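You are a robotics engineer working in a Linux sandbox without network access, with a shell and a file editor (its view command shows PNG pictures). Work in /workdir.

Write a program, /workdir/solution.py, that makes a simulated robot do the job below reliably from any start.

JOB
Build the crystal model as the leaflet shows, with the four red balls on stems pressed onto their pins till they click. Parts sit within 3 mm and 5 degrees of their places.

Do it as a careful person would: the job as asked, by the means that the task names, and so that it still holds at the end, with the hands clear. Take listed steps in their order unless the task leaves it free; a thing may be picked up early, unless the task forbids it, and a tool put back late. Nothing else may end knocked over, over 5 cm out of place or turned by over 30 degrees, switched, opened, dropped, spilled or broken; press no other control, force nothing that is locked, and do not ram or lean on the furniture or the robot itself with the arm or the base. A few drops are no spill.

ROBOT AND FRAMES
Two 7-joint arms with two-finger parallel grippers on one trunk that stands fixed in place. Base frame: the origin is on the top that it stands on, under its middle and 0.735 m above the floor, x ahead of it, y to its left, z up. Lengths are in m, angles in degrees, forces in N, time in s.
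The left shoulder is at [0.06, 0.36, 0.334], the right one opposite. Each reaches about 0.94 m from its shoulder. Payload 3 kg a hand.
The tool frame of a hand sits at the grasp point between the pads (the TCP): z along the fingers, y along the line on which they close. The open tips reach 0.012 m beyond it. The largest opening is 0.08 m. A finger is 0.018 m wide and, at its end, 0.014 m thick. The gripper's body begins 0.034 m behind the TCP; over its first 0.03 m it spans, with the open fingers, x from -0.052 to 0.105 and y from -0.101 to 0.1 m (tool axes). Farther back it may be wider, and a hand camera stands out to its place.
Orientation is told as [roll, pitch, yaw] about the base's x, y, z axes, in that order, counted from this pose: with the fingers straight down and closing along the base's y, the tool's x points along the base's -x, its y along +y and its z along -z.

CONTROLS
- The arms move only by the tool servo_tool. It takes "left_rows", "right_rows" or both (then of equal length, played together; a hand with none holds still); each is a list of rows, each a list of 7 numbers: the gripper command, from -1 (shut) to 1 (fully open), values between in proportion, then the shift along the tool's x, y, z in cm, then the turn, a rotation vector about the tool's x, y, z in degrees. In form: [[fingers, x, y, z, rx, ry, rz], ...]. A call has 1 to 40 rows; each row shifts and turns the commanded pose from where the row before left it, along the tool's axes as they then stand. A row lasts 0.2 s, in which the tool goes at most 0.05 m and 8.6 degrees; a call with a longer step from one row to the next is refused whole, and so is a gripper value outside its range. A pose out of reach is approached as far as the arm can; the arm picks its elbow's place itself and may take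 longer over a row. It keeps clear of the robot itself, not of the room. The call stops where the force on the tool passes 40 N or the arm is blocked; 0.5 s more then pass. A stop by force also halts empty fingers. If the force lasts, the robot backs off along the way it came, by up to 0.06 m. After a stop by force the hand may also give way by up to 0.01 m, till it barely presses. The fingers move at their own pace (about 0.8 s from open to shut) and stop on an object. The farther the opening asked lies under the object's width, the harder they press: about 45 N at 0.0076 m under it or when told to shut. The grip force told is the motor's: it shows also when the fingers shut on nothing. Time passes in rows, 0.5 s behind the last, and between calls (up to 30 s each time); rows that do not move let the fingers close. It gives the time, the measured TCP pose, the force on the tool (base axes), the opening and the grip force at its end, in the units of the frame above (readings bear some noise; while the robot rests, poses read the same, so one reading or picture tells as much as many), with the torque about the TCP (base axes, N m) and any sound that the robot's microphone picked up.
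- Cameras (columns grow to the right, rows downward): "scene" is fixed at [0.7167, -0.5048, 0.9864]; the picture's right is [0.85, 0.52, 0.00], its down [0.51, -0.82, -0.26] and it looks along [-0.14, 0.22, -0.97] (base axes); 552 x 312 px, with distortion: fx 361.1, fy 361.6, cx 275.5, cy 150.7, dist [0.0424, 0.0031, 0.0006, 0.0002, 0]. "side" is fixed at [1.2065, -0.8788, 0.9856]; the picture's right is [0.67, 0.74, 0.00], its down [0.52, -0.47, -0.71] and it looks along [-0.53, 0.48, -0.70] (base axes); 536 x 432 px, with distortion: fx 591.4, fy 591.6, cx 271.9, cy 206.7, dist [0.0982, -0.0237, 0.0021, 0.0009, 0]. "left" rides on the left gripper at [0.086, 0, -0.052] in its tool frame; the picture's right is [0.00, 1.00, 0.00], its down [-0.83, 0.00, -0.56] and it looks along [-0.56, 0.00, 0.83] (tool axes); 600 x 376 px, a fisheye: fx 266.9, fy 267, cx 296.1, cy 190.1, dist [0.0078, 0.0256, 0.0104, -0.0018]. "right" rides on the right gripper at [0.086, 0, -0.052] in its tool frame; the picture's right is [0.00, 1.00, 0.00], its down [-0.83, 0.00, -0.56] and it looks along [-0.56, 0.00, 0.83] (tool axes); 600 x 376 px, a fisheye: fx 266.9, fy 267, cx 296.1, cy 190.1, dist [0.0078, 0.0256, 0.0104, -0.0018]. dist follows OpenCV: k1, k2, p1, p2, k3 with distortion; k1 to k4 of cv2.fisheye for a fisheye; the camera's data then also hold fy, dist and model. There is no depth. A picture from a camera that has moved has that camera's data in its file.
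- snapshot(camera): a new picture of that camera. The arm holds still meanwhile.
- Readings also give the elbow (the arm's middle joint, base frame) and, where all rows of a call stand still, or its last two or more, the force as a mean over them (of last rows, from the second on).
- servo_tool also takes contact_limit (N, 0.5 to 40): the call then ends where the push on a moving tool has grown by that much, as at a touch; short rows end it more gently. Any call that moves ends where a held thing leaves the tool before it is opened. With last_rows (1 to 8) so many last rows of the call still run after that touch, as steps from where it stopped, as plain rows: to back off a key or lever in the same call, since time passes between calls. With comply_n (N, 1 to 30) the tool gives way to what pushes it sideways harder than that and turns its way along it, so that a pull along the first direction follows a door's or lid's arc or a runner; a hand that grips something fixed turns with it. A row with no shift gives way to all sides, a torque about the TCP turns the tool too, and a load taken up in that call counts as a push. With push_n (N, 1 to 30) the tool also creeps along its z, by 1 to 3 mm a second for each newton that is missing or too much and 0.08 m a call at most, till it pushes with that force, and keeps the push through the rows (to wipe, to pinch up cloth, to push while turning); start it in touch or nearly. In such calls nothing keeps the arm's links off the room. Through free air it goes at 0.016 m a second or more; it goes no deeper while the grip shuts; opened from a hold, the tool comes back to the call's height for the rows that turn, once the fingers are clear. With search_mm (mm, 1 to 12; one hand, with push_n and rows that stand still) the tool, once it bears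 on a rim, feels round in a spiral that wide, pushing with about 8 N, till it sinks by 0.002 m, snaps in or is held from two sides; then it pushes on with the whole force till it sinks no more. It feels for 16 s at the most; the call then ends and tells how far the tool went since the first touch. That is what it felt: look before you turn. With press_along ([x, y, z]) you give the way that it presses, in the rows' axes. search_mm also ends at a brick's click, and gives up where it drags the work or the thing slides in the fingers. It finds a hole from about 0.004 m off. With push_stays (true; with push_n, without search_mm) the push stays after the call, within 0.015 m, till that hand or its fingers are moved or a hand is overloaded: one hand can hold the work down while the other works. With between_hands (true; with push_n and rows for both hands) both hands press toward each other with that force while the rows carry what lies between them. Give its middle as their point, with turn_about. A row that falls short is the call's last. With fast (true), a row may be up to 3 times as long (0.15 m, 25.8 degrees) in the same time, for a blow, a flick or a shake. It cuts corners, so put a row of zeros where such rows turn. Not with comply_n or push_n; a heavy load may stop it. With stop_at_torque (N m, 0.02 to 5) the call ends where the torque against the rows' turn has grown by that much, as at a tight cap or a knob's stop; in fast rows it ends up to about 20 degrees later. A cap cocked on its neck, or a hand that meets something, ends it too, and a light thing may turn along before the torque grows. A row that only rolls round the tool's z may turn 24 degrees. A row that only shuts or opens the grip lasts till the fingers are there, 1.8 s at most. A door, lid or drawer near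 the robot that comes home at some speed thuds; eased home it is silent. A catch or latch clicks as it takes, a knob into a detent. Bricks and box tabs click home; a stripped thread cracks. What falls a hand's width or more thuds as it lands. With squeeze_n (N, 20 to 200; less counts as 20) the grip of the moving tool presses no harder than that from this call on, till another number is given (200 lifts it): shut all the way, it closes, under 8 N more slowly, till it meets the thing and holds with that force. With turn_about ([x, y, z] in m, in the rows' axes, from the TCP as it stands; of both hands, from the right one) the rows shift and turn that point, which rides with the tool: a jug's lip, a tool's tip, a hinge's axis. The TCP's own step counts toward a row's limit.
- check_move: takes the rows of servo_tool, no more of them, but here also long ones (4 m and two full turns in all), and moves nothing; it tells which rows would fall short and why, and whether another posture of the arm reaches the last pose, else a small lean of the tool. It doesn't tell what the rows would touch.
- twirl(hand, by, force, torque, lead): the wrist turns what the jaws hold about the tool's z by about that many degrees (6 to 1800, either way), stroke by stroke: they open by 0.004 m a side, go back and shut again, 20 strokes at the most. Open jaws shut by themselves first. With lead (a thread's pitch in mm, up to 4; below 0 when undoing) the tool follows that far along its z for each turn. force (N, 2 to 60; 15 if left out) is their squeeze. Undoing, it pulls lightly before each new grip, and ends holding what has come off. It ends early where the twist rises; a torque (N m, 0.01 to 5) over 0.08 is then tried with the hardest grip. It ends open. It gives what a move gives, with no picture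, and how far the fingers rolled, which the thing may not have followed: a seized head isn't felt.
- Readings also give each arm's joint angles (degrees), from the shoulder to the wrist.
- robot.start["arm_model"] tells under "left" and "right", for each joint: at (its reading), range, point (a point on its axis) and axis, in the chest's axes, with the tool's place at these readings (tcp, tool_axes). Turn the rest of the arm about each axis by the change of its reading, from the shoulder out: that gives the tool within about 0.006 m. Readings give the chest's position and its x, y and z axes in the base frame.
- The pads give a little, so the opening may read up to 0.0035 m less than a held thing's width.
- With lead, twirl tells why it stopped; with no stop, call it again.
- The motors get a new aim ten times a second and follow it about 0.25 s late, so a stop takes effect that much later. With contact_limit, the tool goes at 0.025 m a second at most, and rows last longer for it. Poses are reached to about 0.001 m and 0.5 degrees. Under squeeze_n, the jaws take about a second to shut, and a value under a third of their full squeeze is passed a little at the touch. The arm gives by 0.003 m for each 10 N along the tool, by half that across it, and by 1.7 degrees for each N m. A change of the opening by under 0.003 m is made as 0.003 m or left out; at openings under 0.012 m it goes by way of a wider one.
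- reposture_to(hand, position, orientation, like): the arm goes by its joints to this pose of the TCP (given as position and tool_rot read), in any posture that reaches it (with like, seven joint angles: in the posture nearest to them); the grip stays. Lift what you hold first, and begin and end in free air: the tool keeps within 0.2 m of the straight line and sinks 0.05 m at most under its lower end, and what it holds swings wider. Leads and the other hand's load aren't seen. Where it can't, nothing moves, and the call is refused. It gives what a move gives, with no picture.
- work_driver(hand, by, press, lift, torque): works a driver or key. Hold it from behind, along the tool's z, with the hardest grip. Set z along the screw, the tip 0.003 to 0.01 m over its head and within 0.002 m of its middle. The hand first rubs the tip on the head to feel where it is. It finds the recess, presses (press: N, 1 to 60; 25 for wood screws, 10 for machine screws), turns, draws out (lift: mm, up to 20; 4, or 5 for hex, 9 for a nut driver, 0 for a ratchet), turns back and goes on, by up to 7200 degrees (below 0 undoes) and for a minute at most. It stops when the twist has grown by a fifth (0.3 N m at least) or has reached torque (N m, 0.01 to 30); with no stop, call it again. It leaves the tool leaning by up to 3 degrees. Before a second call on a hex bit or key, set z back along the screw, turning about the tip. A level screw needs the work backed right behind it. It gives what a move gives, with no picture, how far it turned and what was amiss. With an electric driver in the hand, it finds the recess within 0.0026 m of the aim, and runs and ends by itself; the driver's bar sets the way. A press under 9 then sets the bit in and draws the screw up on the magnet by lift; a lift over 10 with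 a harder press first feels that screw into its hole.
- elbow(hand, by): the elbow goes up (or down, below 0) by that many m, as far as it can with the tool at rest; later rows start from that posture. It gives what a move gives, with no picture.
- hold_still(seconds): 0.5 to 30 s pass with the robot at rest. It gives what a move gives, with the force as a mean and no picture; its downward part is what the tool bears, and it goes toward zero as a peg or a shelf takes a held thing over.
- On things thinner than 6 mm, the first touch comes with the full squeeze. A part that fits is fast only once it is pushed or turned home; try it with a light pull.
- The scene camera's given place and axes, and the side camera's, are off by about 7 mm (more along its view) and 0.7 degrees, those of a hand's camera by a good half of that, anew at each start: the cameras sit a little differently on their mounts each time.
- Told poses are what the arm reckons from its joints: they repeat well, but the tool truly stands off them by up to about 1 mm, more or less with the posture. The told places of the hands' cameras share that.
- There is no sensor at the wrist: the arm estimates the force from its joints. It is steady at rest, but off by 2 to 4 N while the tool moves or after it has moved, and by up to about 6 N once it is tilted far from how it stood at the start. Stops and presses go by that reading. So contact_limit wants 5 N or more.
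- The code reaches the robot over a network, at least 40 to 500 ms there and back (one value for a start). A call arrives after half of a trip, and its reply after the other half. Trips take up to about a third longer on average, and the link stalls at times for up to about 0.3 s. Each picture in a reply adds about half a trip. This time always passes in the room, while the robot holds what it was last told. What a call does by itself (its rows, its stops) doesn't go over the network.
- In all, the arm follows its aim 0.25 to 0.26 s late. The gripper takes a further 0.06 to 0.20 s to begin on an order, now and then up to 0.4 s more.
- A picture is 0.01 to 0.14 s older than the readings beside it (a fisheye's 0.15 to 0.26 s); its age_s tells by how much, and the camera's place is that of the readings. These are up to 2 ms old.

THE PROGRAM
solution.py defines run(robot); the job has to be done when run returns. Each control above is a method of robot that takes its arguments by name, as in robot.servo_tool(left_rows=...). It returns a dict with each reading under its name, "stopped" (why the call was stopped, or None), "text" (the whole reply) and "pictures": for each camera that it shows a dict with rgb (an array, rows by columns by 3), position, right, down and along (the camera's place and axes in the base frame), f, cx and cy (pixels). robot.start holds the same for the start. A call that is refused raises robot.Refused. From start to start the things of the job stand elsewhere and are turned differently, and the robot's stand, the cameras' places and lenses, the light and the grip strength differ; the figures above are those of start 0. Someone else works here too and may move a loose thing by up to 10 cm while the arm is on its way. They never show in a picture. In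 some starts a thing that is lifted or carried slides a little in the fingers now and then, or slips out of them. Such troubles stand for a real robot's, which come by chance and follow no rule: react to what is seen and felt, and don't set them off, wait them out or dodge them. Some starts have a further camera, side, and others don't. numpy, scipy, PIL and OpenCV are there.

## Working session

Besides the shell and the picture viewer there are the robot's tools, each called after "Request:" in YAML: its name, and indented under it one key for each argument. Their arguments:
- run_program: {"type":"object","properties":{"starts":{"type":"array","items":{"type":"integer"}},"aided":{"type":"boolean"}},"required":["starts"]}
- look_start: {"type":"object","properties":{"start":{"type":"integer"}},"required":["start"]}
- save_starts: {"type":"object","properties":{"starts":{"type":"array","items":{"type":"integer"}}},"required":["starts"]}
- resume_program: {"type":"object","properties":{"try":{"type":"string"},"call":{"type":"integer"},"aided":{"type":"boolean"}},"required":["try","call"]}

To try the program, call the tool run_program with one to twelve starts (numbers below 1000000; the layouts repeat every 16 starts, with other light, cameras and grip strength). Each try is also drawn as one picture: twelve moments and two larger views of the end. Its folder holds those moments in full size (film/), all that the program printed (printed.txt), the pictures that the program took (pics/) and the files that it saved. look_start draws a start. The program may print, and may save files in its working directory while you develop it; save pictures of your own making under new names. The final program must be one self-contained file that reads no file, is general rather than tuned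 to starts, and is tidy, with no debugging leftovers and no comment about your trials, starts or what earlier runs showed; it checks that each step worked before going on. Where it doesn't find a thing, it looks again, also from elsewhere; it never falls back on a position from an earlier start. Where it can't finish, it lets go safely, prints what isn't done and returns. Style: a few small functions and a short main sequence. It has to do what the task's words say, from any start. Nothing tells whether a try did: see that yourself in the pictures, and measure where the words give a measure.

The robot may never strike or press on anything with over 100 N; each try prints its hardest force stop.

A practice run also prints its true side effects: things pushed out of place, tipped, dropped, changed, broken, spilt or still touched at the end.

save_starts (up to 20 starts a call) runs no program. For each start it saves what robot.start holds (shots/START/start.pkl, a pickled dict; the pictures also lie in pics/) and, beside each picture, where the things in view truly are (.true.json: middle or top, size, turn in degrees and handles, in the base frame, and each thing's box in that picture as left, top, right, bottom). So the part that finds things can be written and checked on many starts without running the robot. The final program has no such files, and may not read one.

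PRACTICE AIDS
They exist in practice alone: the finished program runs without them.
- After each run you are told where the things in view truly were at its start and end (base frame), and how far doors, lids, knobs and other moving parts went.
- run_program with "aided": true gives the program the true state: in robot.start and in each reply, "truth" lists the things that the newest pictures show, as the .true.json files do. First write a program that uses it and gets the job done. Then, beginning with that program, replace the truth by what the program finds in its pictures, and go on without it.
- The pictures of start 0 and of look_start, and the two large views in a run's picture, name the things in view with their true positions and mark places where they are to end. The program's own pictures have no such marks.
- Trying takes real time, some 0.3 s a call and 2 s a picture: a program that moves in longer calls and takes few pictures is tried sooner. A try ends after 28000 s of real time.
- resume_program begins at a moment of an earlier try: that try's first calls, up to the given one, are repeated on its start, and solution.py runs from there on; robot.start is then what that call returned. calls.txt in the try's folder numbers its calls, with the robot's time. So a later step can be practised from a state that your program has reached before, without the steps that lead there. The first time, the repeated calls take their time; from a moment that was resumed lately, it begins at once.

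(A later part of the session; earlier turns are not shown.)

```bash
cd /workdir && wc -l src/*.py && cat src/a_head.py src/b_vision.py
```

```text
  158 src/a_head.py
  217 src/b_vision.py
  309 src/c_find.py
  244 src/d_plan.py
  115 src/e_hand.py
  291 src/f_job.py
   19 src/z_dev.py
 1353 total
"""Builds the crystal model of the leaflet with the right arm, guided by that hand's camera.

Lengths are in metres. A tool pose is (x, y, z, yaw, tilt, roll), in degrees: the hand, pointing down, is tilted
about the line on which its fingers close, then rolled, then turned by the yaw.
"""
import heapq
import itertools
from collections import namedtuple
from dataclasses import dataclass, field
from functools import partial

import cv2
import numpy as np
from scipy import ndimage
from scipy.optimize import least_squares
from scipy.spatial.transform import Rotation

# ---------------------------------------------------------------- the kit

PLATE_HALF, PLATE_TOP, TRAY_TOP, PEG_TOP = 0.090, 0.020, 0.008, 0.016
ROD_RADIUS, TUBE_RADIUS, STALK_RADIUS, BORE_RADIUS = 0.003, 0.00695, 0.0066, 0.004

# A part's origin is where it is gripped. Its ball's centre, its top and its foot count from there along its axis.
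Kind = namedtuple('Kind', 'name colour radius centre top foot width')
GREEN = Kind('green ball', 'green', 0.0208, 0.0, 0.019, -0.019, 0.041)
RED = Kind('red ball', 'red', 0.01585, 0.0, 0.0135, -0.0135, 0.031)
BLUE = Kind('blue ball', 'blue', 0.0171, -0.0315, 0.010, -0.073, 0.014)
STEM = Kind('red ball on a stem', 'red', 0.01585, 0.0, 0.0155, -0.074, 0.031)
TUBE = Kind('spacer tube', 'white', 0.0, 0.0, 0.014, -0.058, 0.014)
LONG_KINDS = (BLUE, STEM, TUBE)

# A post is a rod or pin of the base plate: its place on the plate and the height of its tip.
Post = namedtuple('Post', 'x y tip')
CENTRE = [Post(0.0, 0.0, 0.1645)]
CORNERS = [Post(0.055 * x, 0.055 * y, 0.170) for x, y in ((-1, 1), (1, 1), (-1, -1), (1, -1))]
PINS = [Post(0.055 * x, 0.055 * y, 0.034) for x, y in ((0, 1), (-1, 0), (1, 0), (0, -1))]

# The leaflet's steps, in order: which part goes on which post, and the height at which its origin ends.
Slot = namedtuple('Slot', 'kind post height')
STEPS = [(RED, CENTRE, 0.041), (GREEN, CORNERS, 0.041), (BLUE, CENTRE, 0.1275), (STEM, PINS, 0.096),
         (TUBE, CORNERS, 0.118), (RED, CENTRE, 0.151), (GREEN, CORNERS, 0.151)]
SLOTS = [Slot(kind, post, height) for kind, posts, height in STEPS for post in posts]


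class Setback(Exception):
    """A step did not go as planned."""


# ---------------------------------------------------------------- geometry

UP = np.array([0.0, 0.0, 1.0])
DOWN = np.diag([-1.0, 1.0, -1.0])


def length(v):
    return np.linalg.norm(v, axis=-1)


def unit(v):
    return v / (length(v)[..., None] + 1e-12)


def around(axis, count):
    """Unit vectors evenly spread round the axis."""
    u = unit(np.cross(axis, [0.31, 0.87, 0.39]))
    angle = np.linspace(0, 2 * np.pi, count, endpoint=False)[:, None]
    return np.cos(angle) * u + np.sin(angle) * np.cross(axis, u)


def all_ways(count):
    """Unit vectors evenly spread over the sphere."""
    z, angle = np.linspace(-1, 1, count), np.arange(count) * np.pi * (3 - np.sqrt(5))
    return np.c_[np.sqrt(1 - z ** 2) * np.cos(angle), np.sqrt(1 - z ** 2) * np.sin(angle), z]


def on_plate(plate, x, y, z):
    """Base-frame points for coordinates on the plate, whose pose is (x, y, angle in radians)."""
    c, s = np.cos(plate[2]), np.sin(plate[2])
    return np.stack(np.broadcast_arrays(plate[0] + c * x - s * y, plate[1] + s * x + c * y, z), -1)


def wrapped(yaw, near=55):
    """The yaw within half a turn of another one, by default of the middle of the wrist's range."""
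    return (yaw - near + 180) % 360 + near - 180


def turn_of(pose):
    return Rotation.from_euler('yxz', pose[[4, 5, 3]], degrees=True)


def pose_of(place, turn, near=55):
    tilt, roll, yaw = turn.as_euler('yxz', degrees=True)
    return np.r_[place, wrapped(yaw, near), tilt, roll]


def frame(pose):
    """The tool's axes, as columns."""
    return turn_of(pose).as_matrix() @ DOWN


def at_height(pose, z):
    return np.r_[pose[:2], z, pose[3:]]


def waypoints(poses, step, turn):
    """Poses along the straight pieces between the given ones, no more than a step and a turn apart."""
    way = [poses[0]]
    for goal in poses[1:]:
        change = goal - way[-1]
        count = int(max(length(change[:3]) / step, abs(change[3:]).sum() / turn)) + 1
        way.extend(np.linspace(way[-1], goal, count + 1)[1:])
    return way


@dataclass(eq=False)
class Part:
    kind: Kind
    at: np.ndarray
    axis: np.ndarray

    def point(self, height):
        return self.at + np.multiply.outer(height, self.axis)

    def middle(self):
        return self.point((self.kind.top + self.kind.foot) / 2)

    def displaced(self, shift, lean):
        return Part(self.kind, self.at + shift, unit(self.axis + lean))

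    def flipped(self):
        """The same part, described from its other end."""
        return Part(self.kind, self.point(self.kind.top + self.kind.foot), -self.axis)

    def in_tool(self, pose):
        return Part(self.kind, (self.at - pose[:3]) @ frame(pose), self.axis @ frame(pose))

    def in_room(self, pose):
        return Part(self.kind, pose[:3] + frame(pose) @ self.at, frame(pose) @ self.axis)

    def spheres(self):
        """Rows of centre and radius that fill the part."""
        kind = self.kind
        shaft = self.point(np.linspace(kind.foot + TUBE_RADIUS, kind.top - TUBE_RADIUS, 12))
        return np.vstack([sized(shaft, TUBE_RADIUS), sized(self.point(kind.centre), kind.radius)])

    def lowest(self):
        return (self.spheres() @ [0, 0, 1, -1]).min()

    def overlaps(self, other):
        mine, theirs = self.spheres(), other.spheres()
        return (length(mine[:, None, :3] - theirs[:, :3]) < 0.6 * (mine[:, 3:] + theirs[:, 3])).any()


def sized(points, radius):
    points = np.reshape(points, (-1, 3))
    return np.c_[points, np.broadcast_to(radius, len(points))]


# ---------------------------------------------------------------- pictures and outline fitting

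# Channel mixes that are high inside a thing and low outside it. White parts have none: any edge counts.
CONTRAST = {'green': (-0.5, 1, -0.5), 'red': (1, -1.6, 0.6), 'blue': (-0.5, -0.5, 1), 'dark': (-0.3, -0.4, -0.3)}
# Channel mixes that tell a bore or a shaft from what lies beside it.
SHADES = {'dark': (-0.5, -0.5, 0), 'blue': (-0.5, -0.5, 1), 'white': (0, 0, 1)}
# How far a part that rests on something may be from where it was seen before.
LEVEL_SHIFT = (0.003, 0.003, 1e-4)


class View:
    """A picture of the hand's fisheye camera. The mount is the shift and turn of the camera from its told seat."""

    def __init__(self, picture, mount):
        self.picture = picture
        self.rgb = picture['rgb'].astype(np.float32)
        self.light = 255 * (self.rgb / 255) ** 1.4
        self.focal = np.array([picture['f'], picture['fy']])
        self.middle = np.array([picture['cx'], picture['cy']])
        self.told = Rotation.from_matrix(np.array([picture[k] for k in ('right', 'down', 'along')]).T).as_matrix()
        self.seat(mount)

    def seat(self, mount):
        self.eye = self.picture['position'] + self.told @ mount[:3]
        self.axes = self.told @ Rotation.from_rotvec(mount[3:]).as_matrix()

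    def stretch(self, angle):
        return np.polyval([*self.picture['dist'][::-1], 1], angle ** 2)

    def pixel(self, points):
        local = (points - self.eye) @ self.axes
        angle = np.minimum(np.arctan2(length(local[..., :2]), local[..., 2]), 1.5)[..., None]
        return self.middle + self.focal * unit(local[..., :2]) * angle * self.stretch(angle)

    def ray(self, pixels):
        flat = (pixels - self.middle) / self.focal
        angle = radius = length(flat)[..., None]
        for _ in range(8):
            angle = radius / self.stretch(angle)
        return np.concatenate([unit(flat) * np.sin(angle), np.cos(angle)], -1) @ self.axes.T

    def shows(self, pixels):
        """Whether pixels lie in the lens's circle and above the strip that the gripper's body covers."""
        rows, columns = self.rgb.shape[:2]
        inside = (pixels > 3).all(-1) & (pixels < [columns - 4, rows - 14]).all(-1)
        return inside & (length((pixels - self.middle) / self.focal) < 1.1)

    def mask(self, colour):
        r, g, b = np.moveaxis(cv2.GaussianBlur(self.rgb, (0, 0), 0.6), -1, 0)
        return {'green': (g > 1.3 * r + 4) & (g > 1.15 * b + 4),
                'red': (r > 1.6 * g + 8) & (r > 1.5 * b) & (g < 1.5 * b + 12),
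                'blue': (b > 1.3 * g + 6) & (b > 1.5 * r)}[colour]


def sample(image, pixels):
    if image.ndim == 3:
        return np.stack([sample(image[..., k], pixels) for k in range(3)], -1)
    return ndimage.map_coordinates(image, [pixels[..., 1], pixels[..., 0]], order=1, mode='nearest')


# An outline is a list of pieces: points, outward normals, which of the points can be seen, and the colour inside.

def ball_outline(kind, centre, eye):
    sight = unit(centre - eye)
    normals = around(sight, 48)
    sine = min(kind.radius / length(centre - eye), 0.9)
    points = centre + kind.radius * (normals * np.sqrt(1 - sine ** 2) - sight * sine)
    return points, normals, np.ones(48, bool), kind.colour


def shaft_outline(spine, radius, eye, colour='white'):
    axis = unit(spine[1] - spine[0])
    side = np.cross(axis, spine[0] - eye)
    sine = min(radius / (length(side) + 1e-9), 0.9)
    inward, outward = sine * np.cross(axis, unit(side)), np.sqrt(1 - sine ** 2) * unit(side)
    normals = np.repeat([inward + outward, inward - outward], len(spine), axis=0)
    return np.vstack([spine, spine]) + radius * normals, normals, np.full(len(normals), sine < 0.7), colour


def end_outline(part, height, eye):
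    """The half of a shaft's rim that stands against the background."""
    normals = around(part.axis, 24)
    points = part.point(height) + TUBE_RADIUS * normals
    facing = np.sign(height) * (eye - points) @ part.axis > 0
    near = (unit(eye - points) * normals).sum(1) > 0
    return points, normals, facing != near, 'blue' if part.kind is BLUE else 'white'


def bore_outline(part, height, eye):
    normals = around(part.axis, 16)
    points = part.point(height) + BORE_RADIUS * normals
    return points, normals, np.sign(height) * unit(eye - points) @ part.axis > 0.3, 'dark'


def part_outline(part, eye):
    kind, centre = part.kind, part.point(part.kind.centre)
    if kind is STEM:
        stalk = part.point(np.linspace(kind.foot + 0.002, -0.02, 12))
        pieces = [shaft_outline(stalk, STALK_RADIUS, eye), end_outline(part, kind.foot, eye)]
    else:
        pieces = [bore_outline(part, kind.top, eye), bore_outline(part, kind.foot, eye)]
    if kind in (TUBE, BLUE):
        shaft = part.point(np.linspace(kind.foot + 0.002, kind.top - 0.002, 12))
        pieces += [shaft_outline(shaft, TUBE_RADIUS, eye, kind.colour),
                   end_outline(part, kind.top, eye), end_outline(part, kind.foot, eye)]
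    if kind is TUBE:
        return pieces
    for points, _, seen, colour in pieces:
        sight = unit(points - eye)
        behind = (((points - centre) * sight).sum(1) > 0) | (colour == kind.colour)
        seen &= ~(behind & (length(np.cross(centre - eye, sight)) < kind.radius))
    return pieces + [ball_outline(kind, centre, eye)]


def plate_outline(plate, eye):
    """The plate's upper edges, where they stand against the table, and its rods."""
    pieces = []
    run = np.linspace(-0.92, 0.92, 32) * PLATE_HALF
    for x, y in ((1, 0), (0, 1), (-1, 0), (0, -1)):
        normal = on_plate((0, 0, plate[2]), x, y, 0.0)
        seen = (eye[:2] - plate[:2]) @ normal[:2] < PLATE_HALF
        points = on_plate(plate, x * PLATE_HALF + y * run, y * PLATE_HALF + x * run, PLATE_TOP)
        pieces.append((points, np.tile(normal, (32, 1)), np.full(32, seen), 'dark'))
    for post in CENTRE + CORNERS:
        spine = on_plate(plate, post.x, post.y, np.linspace(0.05, post.tip - 0.003, 14))
        pieces.append(shaft_outline(spine, ROD_RADIUS, eye))
    return pieces


def unhidden(outline, eye, spheres):
    """The outline less the points that lie in or behind the spheres."""
    for points, _, seen, _ in outline:
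        sights, towards = unit(points - eye), spheres[:, :3] - eye
        nearest = np.clip(sights @ towards.T, 0, length(points - eye)[:, None])
        seen &= (length(towards - nearest[..., None] * sights[:, None]) > spheres[:, 3] + 0.001).all(1)
    return outline


def edge_profiles(view, piece, reach):
    """Edge strength along the picture normals of an outline piece, out to `reach` pixels either way."""
    points, normals, seen, colour = piece
    pixels = view.pixel(points)
    ways = unit(view.pixel(points + 1e-4 * normals) - pixels)
    steps = np.arange(-reach - 1.25, reach + 1.3, 0.5)
    colours = sample(view.light, pixels[:, None] + ways[:, None] * steps[:, None])
    change = colours[:, :-3] - colours[:, 3:]
    strength = change @ CONTRAST[colour] if colour in CONTRAST and reach > 2 else length(change) * 0.6
    return pixels, ways, seen & view.shows(pixels), strength / (colours.mean((1, 2))[:, None] + 45)


def find_edges(view, outline, reach):
    """For each outline point: the nearest strong edge, its normal, whether there is one, and whether it is in view."""
    found = []
    for piece in outline:
        pixels, ways, seen, strength = edge_profiles(view, piece, reach)
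        offsets = (np.arange(strength.shape[1]) - (strength.shape[1] - 1) / 2) * 0.5
        best = (strength * (1 - 0.4 * (offsets / reach) ** 2))[:, 1:-1].argmax(1) + 1
        left, peak, right = (strength[np.arange(len(best)), best + k] for k in (-1, 0, 1))
        shift = offsets[best] + 0.25 * np.clip((right - left) / np.maximum(2 * peak - left - right, 1e-6), -2, 2)
        sharp = (peak > 0.045) & (peak > 0.97 * np.maximum(left, right))
        found.append((pixels + ways * shift[:, None], ways, seen & sharp, seen))
    return [np.concatenate(column) for column in zip(*found)]


def edge_errors(view, outline, edges):
    targets, ways, found, _ = edges
    return ((view.pixel(np.concatenate([piece[0] for piece in outline])) - targets) * ways).sum(1)[found]


def fit_outline(outline_of, start, spread, views, reaches, cover=np.zeros((0, 4))):
    """Moves the parameters until the outline lies on the pictures' edges. Gives them and the share that does."""
    values = np.array(start, float)
    for reach in reaches:
        edges = [find_edges(view, unhidden(outline_of(values, view.eye), view.eye, cover), reach) for view in views]

        def errors(x):
            return [edge_errors(view, outline_of(x, view.eye), e) for view, e in zip(views, edges)]

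        def costs(x):
            pixels = np.concatenate(errors(x))
            return np.r_[pixels / (1 + (4 * pixels / reach) ** 2) ** 0.45, (x - start) / spread]

        values = least_squares(costs, values, x_scale=spread, max_nfev=12).x
    close = sum((abs(error) < 1).sum() for error in errors(values))
    return values, close / max(sum(e[3].sum() for e in edges), 24)


def fit_part(part, views, shift, lean, reaches, axes=np.eye(3), **options):
    """The part where the pictures show it. Shift (along the axes) and lean tell how far it may be from the guess."""
    u, v = around(part.axis, 4)[:2]

    def posed(x):
        return part.displaced(axes @ x[:3], x[3] * u + x[4] * v)

    start, spread = np.zeros(5), np.r_[np.broadcast_to(shift, 3), lean, lean]
    values, share = fit_outline(lambda x, eye: part_outline(posed(x), eye), start, spread, views, reaches, **options)
    return posed(values), share


def fit_ball(kind, centre, views, reaches):
    return fit_outline(lambda x, eye: [ball_outline(kind, x, eye)], centre, np.full(3, 0.03), views, reaches)


def fit_plate(plate, views, reaches, **options):
    return fit_outline(plate_outline, plate, np.array([0.002, 0.002, 0.01]), views, reaches, **options)


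def fit_nearby(fit_from):
    """A fit from where the thing is expected or, if that one is poor, the best from some places round it."""
    best = fit_from(np.zeros(3))
    for shift in 0.004 * around(UP, 6) if best[1] < 0.6 else []:
        other = fit_from(shift)
        if other[1] > best[1] + 0.1: log('  ! nearby', best[1], other[1])  #DEV
        best = other if other[1] > best[1] + 0.1 else best
    return best
```

```bash
cd /workdir && cat src/c_find.py
```

```text
# ---------------------------------------------------------------- finding things

Leaflet = namedtuple('Leaflet', 'foot axes left right length')


def ball_sights(view, kind, least_share):
    """Centres of the balls of a kind that one picture shows, their distances judged by their size."""
    patches = ndimage.binary_fill_holes(view.mask(kind.colour)).astype(np.uint8)
    depth = cv2.distanceTransform(patches, cv2.DIST_L2, cv2.DIST_MASK_PRECISE)
    centres = []
    for row, column in np.argwhere((depth > 7) & (depth == ndimage.maximum_filter(depth, 15))):
        guess = view.eye + kind.radius * view.focal[0] / depth[row, column] * view.ray(np.array([column, row]))
        if -0.04 < guess[2] < 0.2 and all(length(guess - centre) > 0.015 for centre in centres):
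            centre, share = fit_ball(kind, guess, [view], (4, 2))
            if share > least_share:
                centres.append(centre)
    return centres


def gather(sights, within):
    """Groups of (view, point, ...) sights that agree on a place, the largest first."""
    groups = []
    while sights:
        group = max(([b for b in sights if length(a[1] - b[1]) < within] for a in sights), key=len)
        groups.append(group)
        sights = [a for a in sights if not any(a is b for b in group)]
    return [group for group in groups if len(group) > 1]


def calibrate(views):
    """The camera's true seat on the hand: the one for which all pictures agree about the standing balls."""
    sights = []
    for kind in (GREEN, RED, STEM):
        height = TRAY_TOP - kind.foot
        for view in views:
            for centre in ball_sights(view, kind, 0.85):
                ray = unit(centre - view.eye)
                if abs(centre[2] - height) < 0.02:
                    sights.append((view, view.eye + ray * (height - view.eye[2]) / ray[2], ray @ view.axes))
    groups = gather(sights, 0.025)
    if len(groups) < 5:
        raise Setback('too few balls are in sight to check the camera by')
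    start = np.r_[np.zeros(6), np.ravel([group[0][1] for group in groups])]
    spread = np.r_[[0.005] * 3, [0.01] * 3, [0.05, 0.05, 0.0004] * len(groups)]

    def errors(x):
        for view in views:
            view.seat(x[:6])
        misses = [(unit(place - view.eye) @ view.axes - ray) / 0.0015
                  for place, group in zip(x[6:].reshape(-1, 3), groups) for view, _, ray in group]
        return np.concatenate([*misses, (x - start) / spread])

    best = least_squares(errors, start, loss='soft_l1', x_scale=0.001).x
    log('calib', len(sights), len(groups), best[:3] * 1000, np.degrees(best[3:6]), np.median(length(errors(best)[:-len(best)].reshape(-1, 3))) * 1.5)  #DEV
    return best[:6]


def find_balls(views, kind):
    """Centres of all balls of a kind's colour and size that several pictures agree on."""
    centres = []
    for group in gather([(view, centre) for view in views for centre in ball_sights(view, kind, 0.45)], 0.015):
        centre, share = fit_ball(kind, np.median([c for _, c in group], axis=0), [view for view, _ in group], (4, 2))
        if share > 0.5 and all(length(centre - other) > 0.02 for other in centres):
            centres.append(centre)
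    return centres


def table_grid(height, cell):
    """Points on a level plane over the part of the table that the arm works on."""
    x, y = np.meshgrid(np.arange(0.05, 1.1, cell), np.arange(-0.6, 0.1, cell))
    return np.stack([x, y, np.full_like(x, height)], -1)


def seen_from_above(view, image, grid):
    """The image laid on the grid, and where that is seen steeply enough to be of use."""
    pixels = view.pixel(grid)
    return sample(image, pixels), view.shows(pixels) & (unit(view.eye - grid)[..., 2] > 0.65)


def looking_down_on(views, point):
    return [view for view in views if unit(view.eye - point)[2] > 0.65] or views


def find_plate(views):
    """The pose of the dark square plate."""
    cell = 0.003
    grid = table_grid(PLATE_TOP, cell)
    dark, count = np.zeros(grid.shape[:2]), np.full(grid.shape[:2], 1e-6)
    for view in views:
        red, seen = seen_from_above(view, view.rgb[..., 0], grid)
        dark += seen * (red < 0.62 * np.percentile(view.rgb[..., 0], 85))
        count += seen
    x, y = np.meshgrid(*[np.arange(-48, 49) * cell] * 2)
    guesses = []
    for angle in np.radians(np.arange(-44, 46, 2)):
        size = abs(on_plate((0, 0, -angle), x, y, 0.0)).max(-1)
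        inner, rim = size < PLATE_HALF, abs(size - PLATE_HALF - 0.007) < 0.007
        score = cv2.filter2D(dark / count, -1, inner / inner.sum() - rim / rim.sum())
        guesses.append((score.max(), *grid.reshape(-1, 3)[score.argmax(), :2], angle))
    plate, share = fit_plate(np.array(max(guesses)[1:]), views, (8, 4, 2))
    log('plate', plate[:2] * 1000, np.degrees(plate[2]), share)  #DEV
    if share < 0.3:
        raise Setback('the base plate is not in sight')
    return plate


def find_standing_tubes(views):
    """Upright tubes, by the dark bore in the white ring of their tops."""
    grid = table_grid(TRAY_TOP + TUBE.top - TUBE.foot, 0.001)
    ring = cv2.circle(np.zeros((13, 13), np.uint8), (6, 6), 5, 1)
    score = np.zeros(grid.shape[:2])
    for view in views:
        light, seen = seen_from_above(view, view.rgb.min(-1), grid)
        rim = cv2.erode(light, ring)
        score += seen * cv2.dilate(np.maximum(rim - light, 0) / (rim + 60), np.ones((3, 3)))
    score = cv2.GaussianBlur(score, (0, 0), 1)
    tubes = []
    for place in grid[(score > 0.7) & (score == ndimage.maximum_filter(score, 15))]:
        guess = Part(TUBE, place - TUBE.top * UP, UP)
        tube, share = fit_part(guess, looking_down_on(views, place), (0.002, 0.002, 1e-5), 1e-4, (3, 2))
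        log('   tube', place * 1000, score[length(grid - place) < 1e-6], share)  #DEV
        if share > 0.4:
            tubes.append(Part(TUBE, tube.at, UP))
    return tubes


def white_bars(views, height):
    """Yields a score and a tube for each level bar at that height that is whiter than both of its sides."""
    x, y = np.meshgrid(*[np.arange(-20, 21) * 0.002] * 2)
    grid = table_grid(height, 0.002)
    lights, seen = np.swapaxes([seen_from_above(view, view.rgb[..., 2], grid) for view in views], 0, 1)
    white = np.log((lights * seen).sum(0) / (seen.sum(0) + 1e-6) + 40)
    usable = ndimage.minimum_filter(seen.sum(0), 21) > 1
    for angle in np.radians(np.arange(0, 180, 6)):
        along, across, _ = np.moveaxis(on_plate((0, 0, -angle), x, y, 0.0), -1, 0)
        strips = [(abs(along - a) < 0.011) & (abs(across - b) < 0.002)
                  for a in (-0.024, 0, 0.024) for b in (0, -0.01, 0.01)]
        means = np.reshape([cv2.filter2D(white, -1, strip / strip.sum()) for strip in strips], (3, 3, *white.shape))
        score = np.tanh(5 * (means[:, 0] - means[:, 1:].max(1))).mean(0) * usable
        axis = on_plate((0, 0, angle), 1, 0, 0.0)
        for row, column in np.argwhere((score > 0.15) & (score == ndimage.maximum_filter(score, 21))):
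            yield score[row, column], Part(TUBE, grid[row, column] - (TUBE.top + TUBE.foot) / 2 * axis, axis)


def find_lying_tubes(views):
    """Tubes on their sides, on the table, a tray or its pegs. The clearest come first."""
    guesses = [bar for top in (0, TRAY_TOP, PEG_TOP) for bar in white_bars(views, top + TUBE_RADIUS)]
    guesses.sort(key=lambda guess: -guess[0])
    fits = []
    while guesses and len(fits) < 16:
        guess = guesses[0][1]
        fits.append(fit_part(guess, looking_down_on(views, guess.at), 0.005, 0.1, (6, 4, 3, 2)))
        log('   lying', guesses[0][0], fits[-1][0].middle() * 1000, fits[-1][0].axis, fits[-1][1])  #DEV
        guesses = [other for other in guesses if length(other[1].middle()[:2] - guess.middle()[:2]) > 0.02]
    return [tube for tube, share in sorted(fits, key=lambda fit: -fit[1]) if share > 0.52]


def standing_out(view, colour, points, flanks):
    """By how much the points show more of the colour than all of their flanks do."""
    image, pixels = view.rgb @ SHADES[colour], view.pixel(points)
    outside = sample(image, view.pixel(flanks)).max(0)
    return np.clip((sample(image, pixels) - outside) / (abs(outside) + 40), 0, 0.4), view.shows(pixels)


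def axis_scores(view, kind, centre, axes):
    """How well a picture supports each axis for the part with that ball: by its dark bore, or by its shaft."""
    sight = unit(view.eye - centre)
    facing, side = axes @ sight, unit(np.cross(axes, sight))
    if kind in (GREEN, RED):
        ends, across = centre + kind.top * np.sign(facing)[:, None] * axes, np.cross(axes, side)
        contrast, seen = standing_out(view, 'dark', ends + 0.0022 * np.array([side, -side, across, -across]),
                                      ends + 0.006 * around(sight, 4)[:, None])
        return (seen * (contrast - 0.08)).mean(0) * np.clip(6 * abs(facing) - 1.8, 0, 1)
    heights = np.linspace(-0.025, -0.07, 6) if kind is STEM else np.array([-0.038, -0.03, -0.022, 0.022, 0.03, 0.038])
    spine = centre + heights[:, None, None] * axes
    flanks = np.array([spine + 0.01 * side, spine - 0.01 * side])
    contrast, seen = standing_out(view, 'blue' if kind is BLUE else 'white', spine, flanks)
    return (seen * np.minimum(contrast, 0.2)).mean(0) * (abs(facing) < 0.9)


def find_axis(views, kind, centre):
    """The part with that ball, turned the way that the pictures support best, and that support."""
    axes = all_ways(3000)
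    if kind in (STEM, BLUE):
        axes = axes[centre[2] + (kind.foot - kind.centre) * (axes[:, 2] if kind is STEM else abs(axes[:, 2])) > 0]
    scores = sum(axis_scores(view, kind, centre, axes) for view in views)
    best = axes[scores.argmax()]
    axis = unit(axes[(scores >= scores.max() - 0.15 * abs(scores.max())) & (axes @ best > 0.85)].mean(0))
    return fit_part(Part(kind, centre - kind.centre * axis, axis), views, 0.001, 0.1, (4, 3, 2))[0], scores.max()


def shows_bore(view, part):
    """Whether the part's top is darker in its middle than on its rim."""
    rings = part.point(part.kind.top) + np.multiply.outer([0.002, 0.0055], around(part.axis, 8))
    middle, rim = sample(view.rgb.max(-1), view.pixel(rings))
    return np.median(middle) < 0.75 * np.percentile(rim, 25)


def find_held(view, guess, axes):
    """The held part, which may have slid down or turned in the fingers since the guess. The axes are the tool's."""
    leans = np.outer((0, -0.08, 0.08) if guess.kind is STEM else 0, np.cross(guess.axis, axes[:, 1]))
    fits = [fit_part(guess.displaced(-slide * UP, lean), [view], (0.002, 0.001, 0.002), 0.02, (8, 4, 2), axes)
            for slide in (0, 0.005, 0.010, 0.015) for lean in leans]
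    part, _ = max(fits, key=lambda fit: fit[1] + 0.3 * shows_bore(view, fit[0]) + 0.22 * (fit is fits[0]))
    global SHARE; SHARE = _  #DEV
    if part is not fits[0][0]: log('  ! slid', (part.at - guess.at) * 1000, fits[0][1], SHARE)  #DEV
    if part.kind not in LONG_KINDS and not shows_bore(view, part):
        turned, support = find_axis([view], part.kind, part.at)
        if support > 0.22:
            log('  ! turned', support)  #DEV
            part = turned if turned.axis @ (view.eye - part.at) > 0 else turned.flipped()
    return part


def find_lean(views, guess, cover):
    """The held part as another camera sees it, and the share of its outline that fits."""
    leans = np.vstack([np.zeros(3), 0.08 * around(guess.axis, 6), 0.18 * around(guess.axis, 8)])
    return max((fit_part(guess.displaced(0, lean), views, 0.004, 0.1, (8, 4, 3, 2), cover=cover) for lean in leans),
               key=lambda fit: fit[1])


def matched_points(views):
    """Points in the room, from features that successive pictures share."""
    sift, points = cv2.SIFT_create(), []
    features = [(view, *sift.detectAndCompute(view.picture['rgb'], None)) for view in views]
    for (first, spots, marks), (second, other_spots, other_marks) in zip(features, features[1:]):
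        for match, rival in cv2.BFMatcher().knnMatch(marks, other_marks, k=2):
            if match.distance < 0.8 * rival.distance:
                one = first.ray(np.array(spots[match.queryIdx].pt))
                two = second.ray(np.array(other_spots[match.trainIdx].pt))
                ways = np.array([one, -two, unit(np.cross(one, two))]).T
                distance, _, miss = np.linalg.lstsq(ways, second.eye - first.eye, rcond=None)[0]
                if distance > 0.12 and abs(miss) < 0.003 and one @ two < 0.99:
                    points.append(first.eye + distance * one)
    return np.reshape(points, (-1, 3))


def find_leaflet(views, plate):
    """The leaning card near the plate: a point on its foot, its axes (along, up its slope, normal) and its extent."""
    points = matched_points(views)
    points = points[(length(points[:, :2] - plate[:2]) < 0.45) & (abs(points[:, 2] - 0.16) < 0.15)]
    best, random = [], np.random.default_rng(0)
    for _ in range(2000 if len(points) > 15 else 0):
        a, b, c = points[random.choice(len(points), 3, replace=False)]
        normal = unit(np.cross(b - a, c - a))
        inliers = points[abs((points - a) @ normal) < 0.003]
        if 0.2 < abs(normal[2]) < 0.85 and len(inliers) > len(best):
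            best = inliers
    if len(best) < 15:
        raise Setback('the leaflet is not in sight')
    middle = best.mean(0)
    normal = np.linalg.svd(best - middle)[2][2]
    normal *= np.sign(normal[2])
    along = unit(np.cross(UP, normal))
    slope = np.cross(normal, along)
    foot = middle - slope * middle[2] / slope[2]
    axes = np.array([along, slope, normal])
    sideways, upward, _ = axes @ (best - foot).T
    log('leaflet', len(best), foot, normal, sideways.min(), sideways.max(), upward.max())  #DEV
    return Leaflet(foot, axes, sideways.min() - 0.03, sideways.max() + 0.03, upward.max() + 0.03)


def on_leaflet(leaflet, point):
    """Whether the point is on or behind the card, as its printed balls are."""
    sideways, _, out = leaflet.axes @ (point - leaflet.foot)
    return leaflet.left < sideways < leaflet.right and out < 0.005


def identify(views, kind, centre):
    """The part that a ball belongs to. One that stands on a level top is set exactly upright."""
    near = [view for view in views if length(view.eye - centre) < 0.45] or views
    long_kind = {RED: STEM, BLUE: BLUE}.get(kind)
    if long_kind and centre[2] > long_kind.centre - long_kind.foot - 0.003:
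        part = Part(long_kind, centre - long_kind.centre * UP, UP)
    else:
        part, support = find_axis(near, kind, centre)
        if kind is RED:
            stem, rival = find_axis(near, STEM, centre)
            log('     red', support, rival)  #DEV
            part = stem if rival > max(2 * support, 0.15) else part
        part = part.flipped() if part.axis[2] < 0 and part.kind is not STEM else part
    log('  ', part.kind.name, centre * 1000, part.axis)  #DEV
    for top in (0, TRAY_TOP):
        if part.axis[2] > 0.97 and abs(part.point(part.kind.foot)[2] - top) < 0.003:
            return Part(part.kind, np.r_[centre[:2], top - part.kind.foot], UP)
    return part


def find_parts(views, leaflet, built):
    """All loose parts in sight, standing or fallen."""
    parts = list(built)

    def lacking(kind):
        return sum(part.kind is kind for part in parts) < sum(slot.kind is kind for slot in SLOTS)

    def keep(candidates):
        for part in candidates:
            if lacking(part.kind) and not on_leaflet(leaflet, part.middle()) and not any(map(part.overlaps, parts)):
                parts.append(part)

    for kind in (GREEN, RED, BLUE):
        keep(identify(views, kind, centre) for centre in find_balls(views, kind) if not on_leaflet(leaflet, centre)
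             and all(length(centre - part.point(part.kind.centre)) > 0.012 for part in built))
    keep(find_standing_tubes(views))
    if lacking(TUBE):
        keep(find_lying_tubes(views))
    return parts[len(built):]
```

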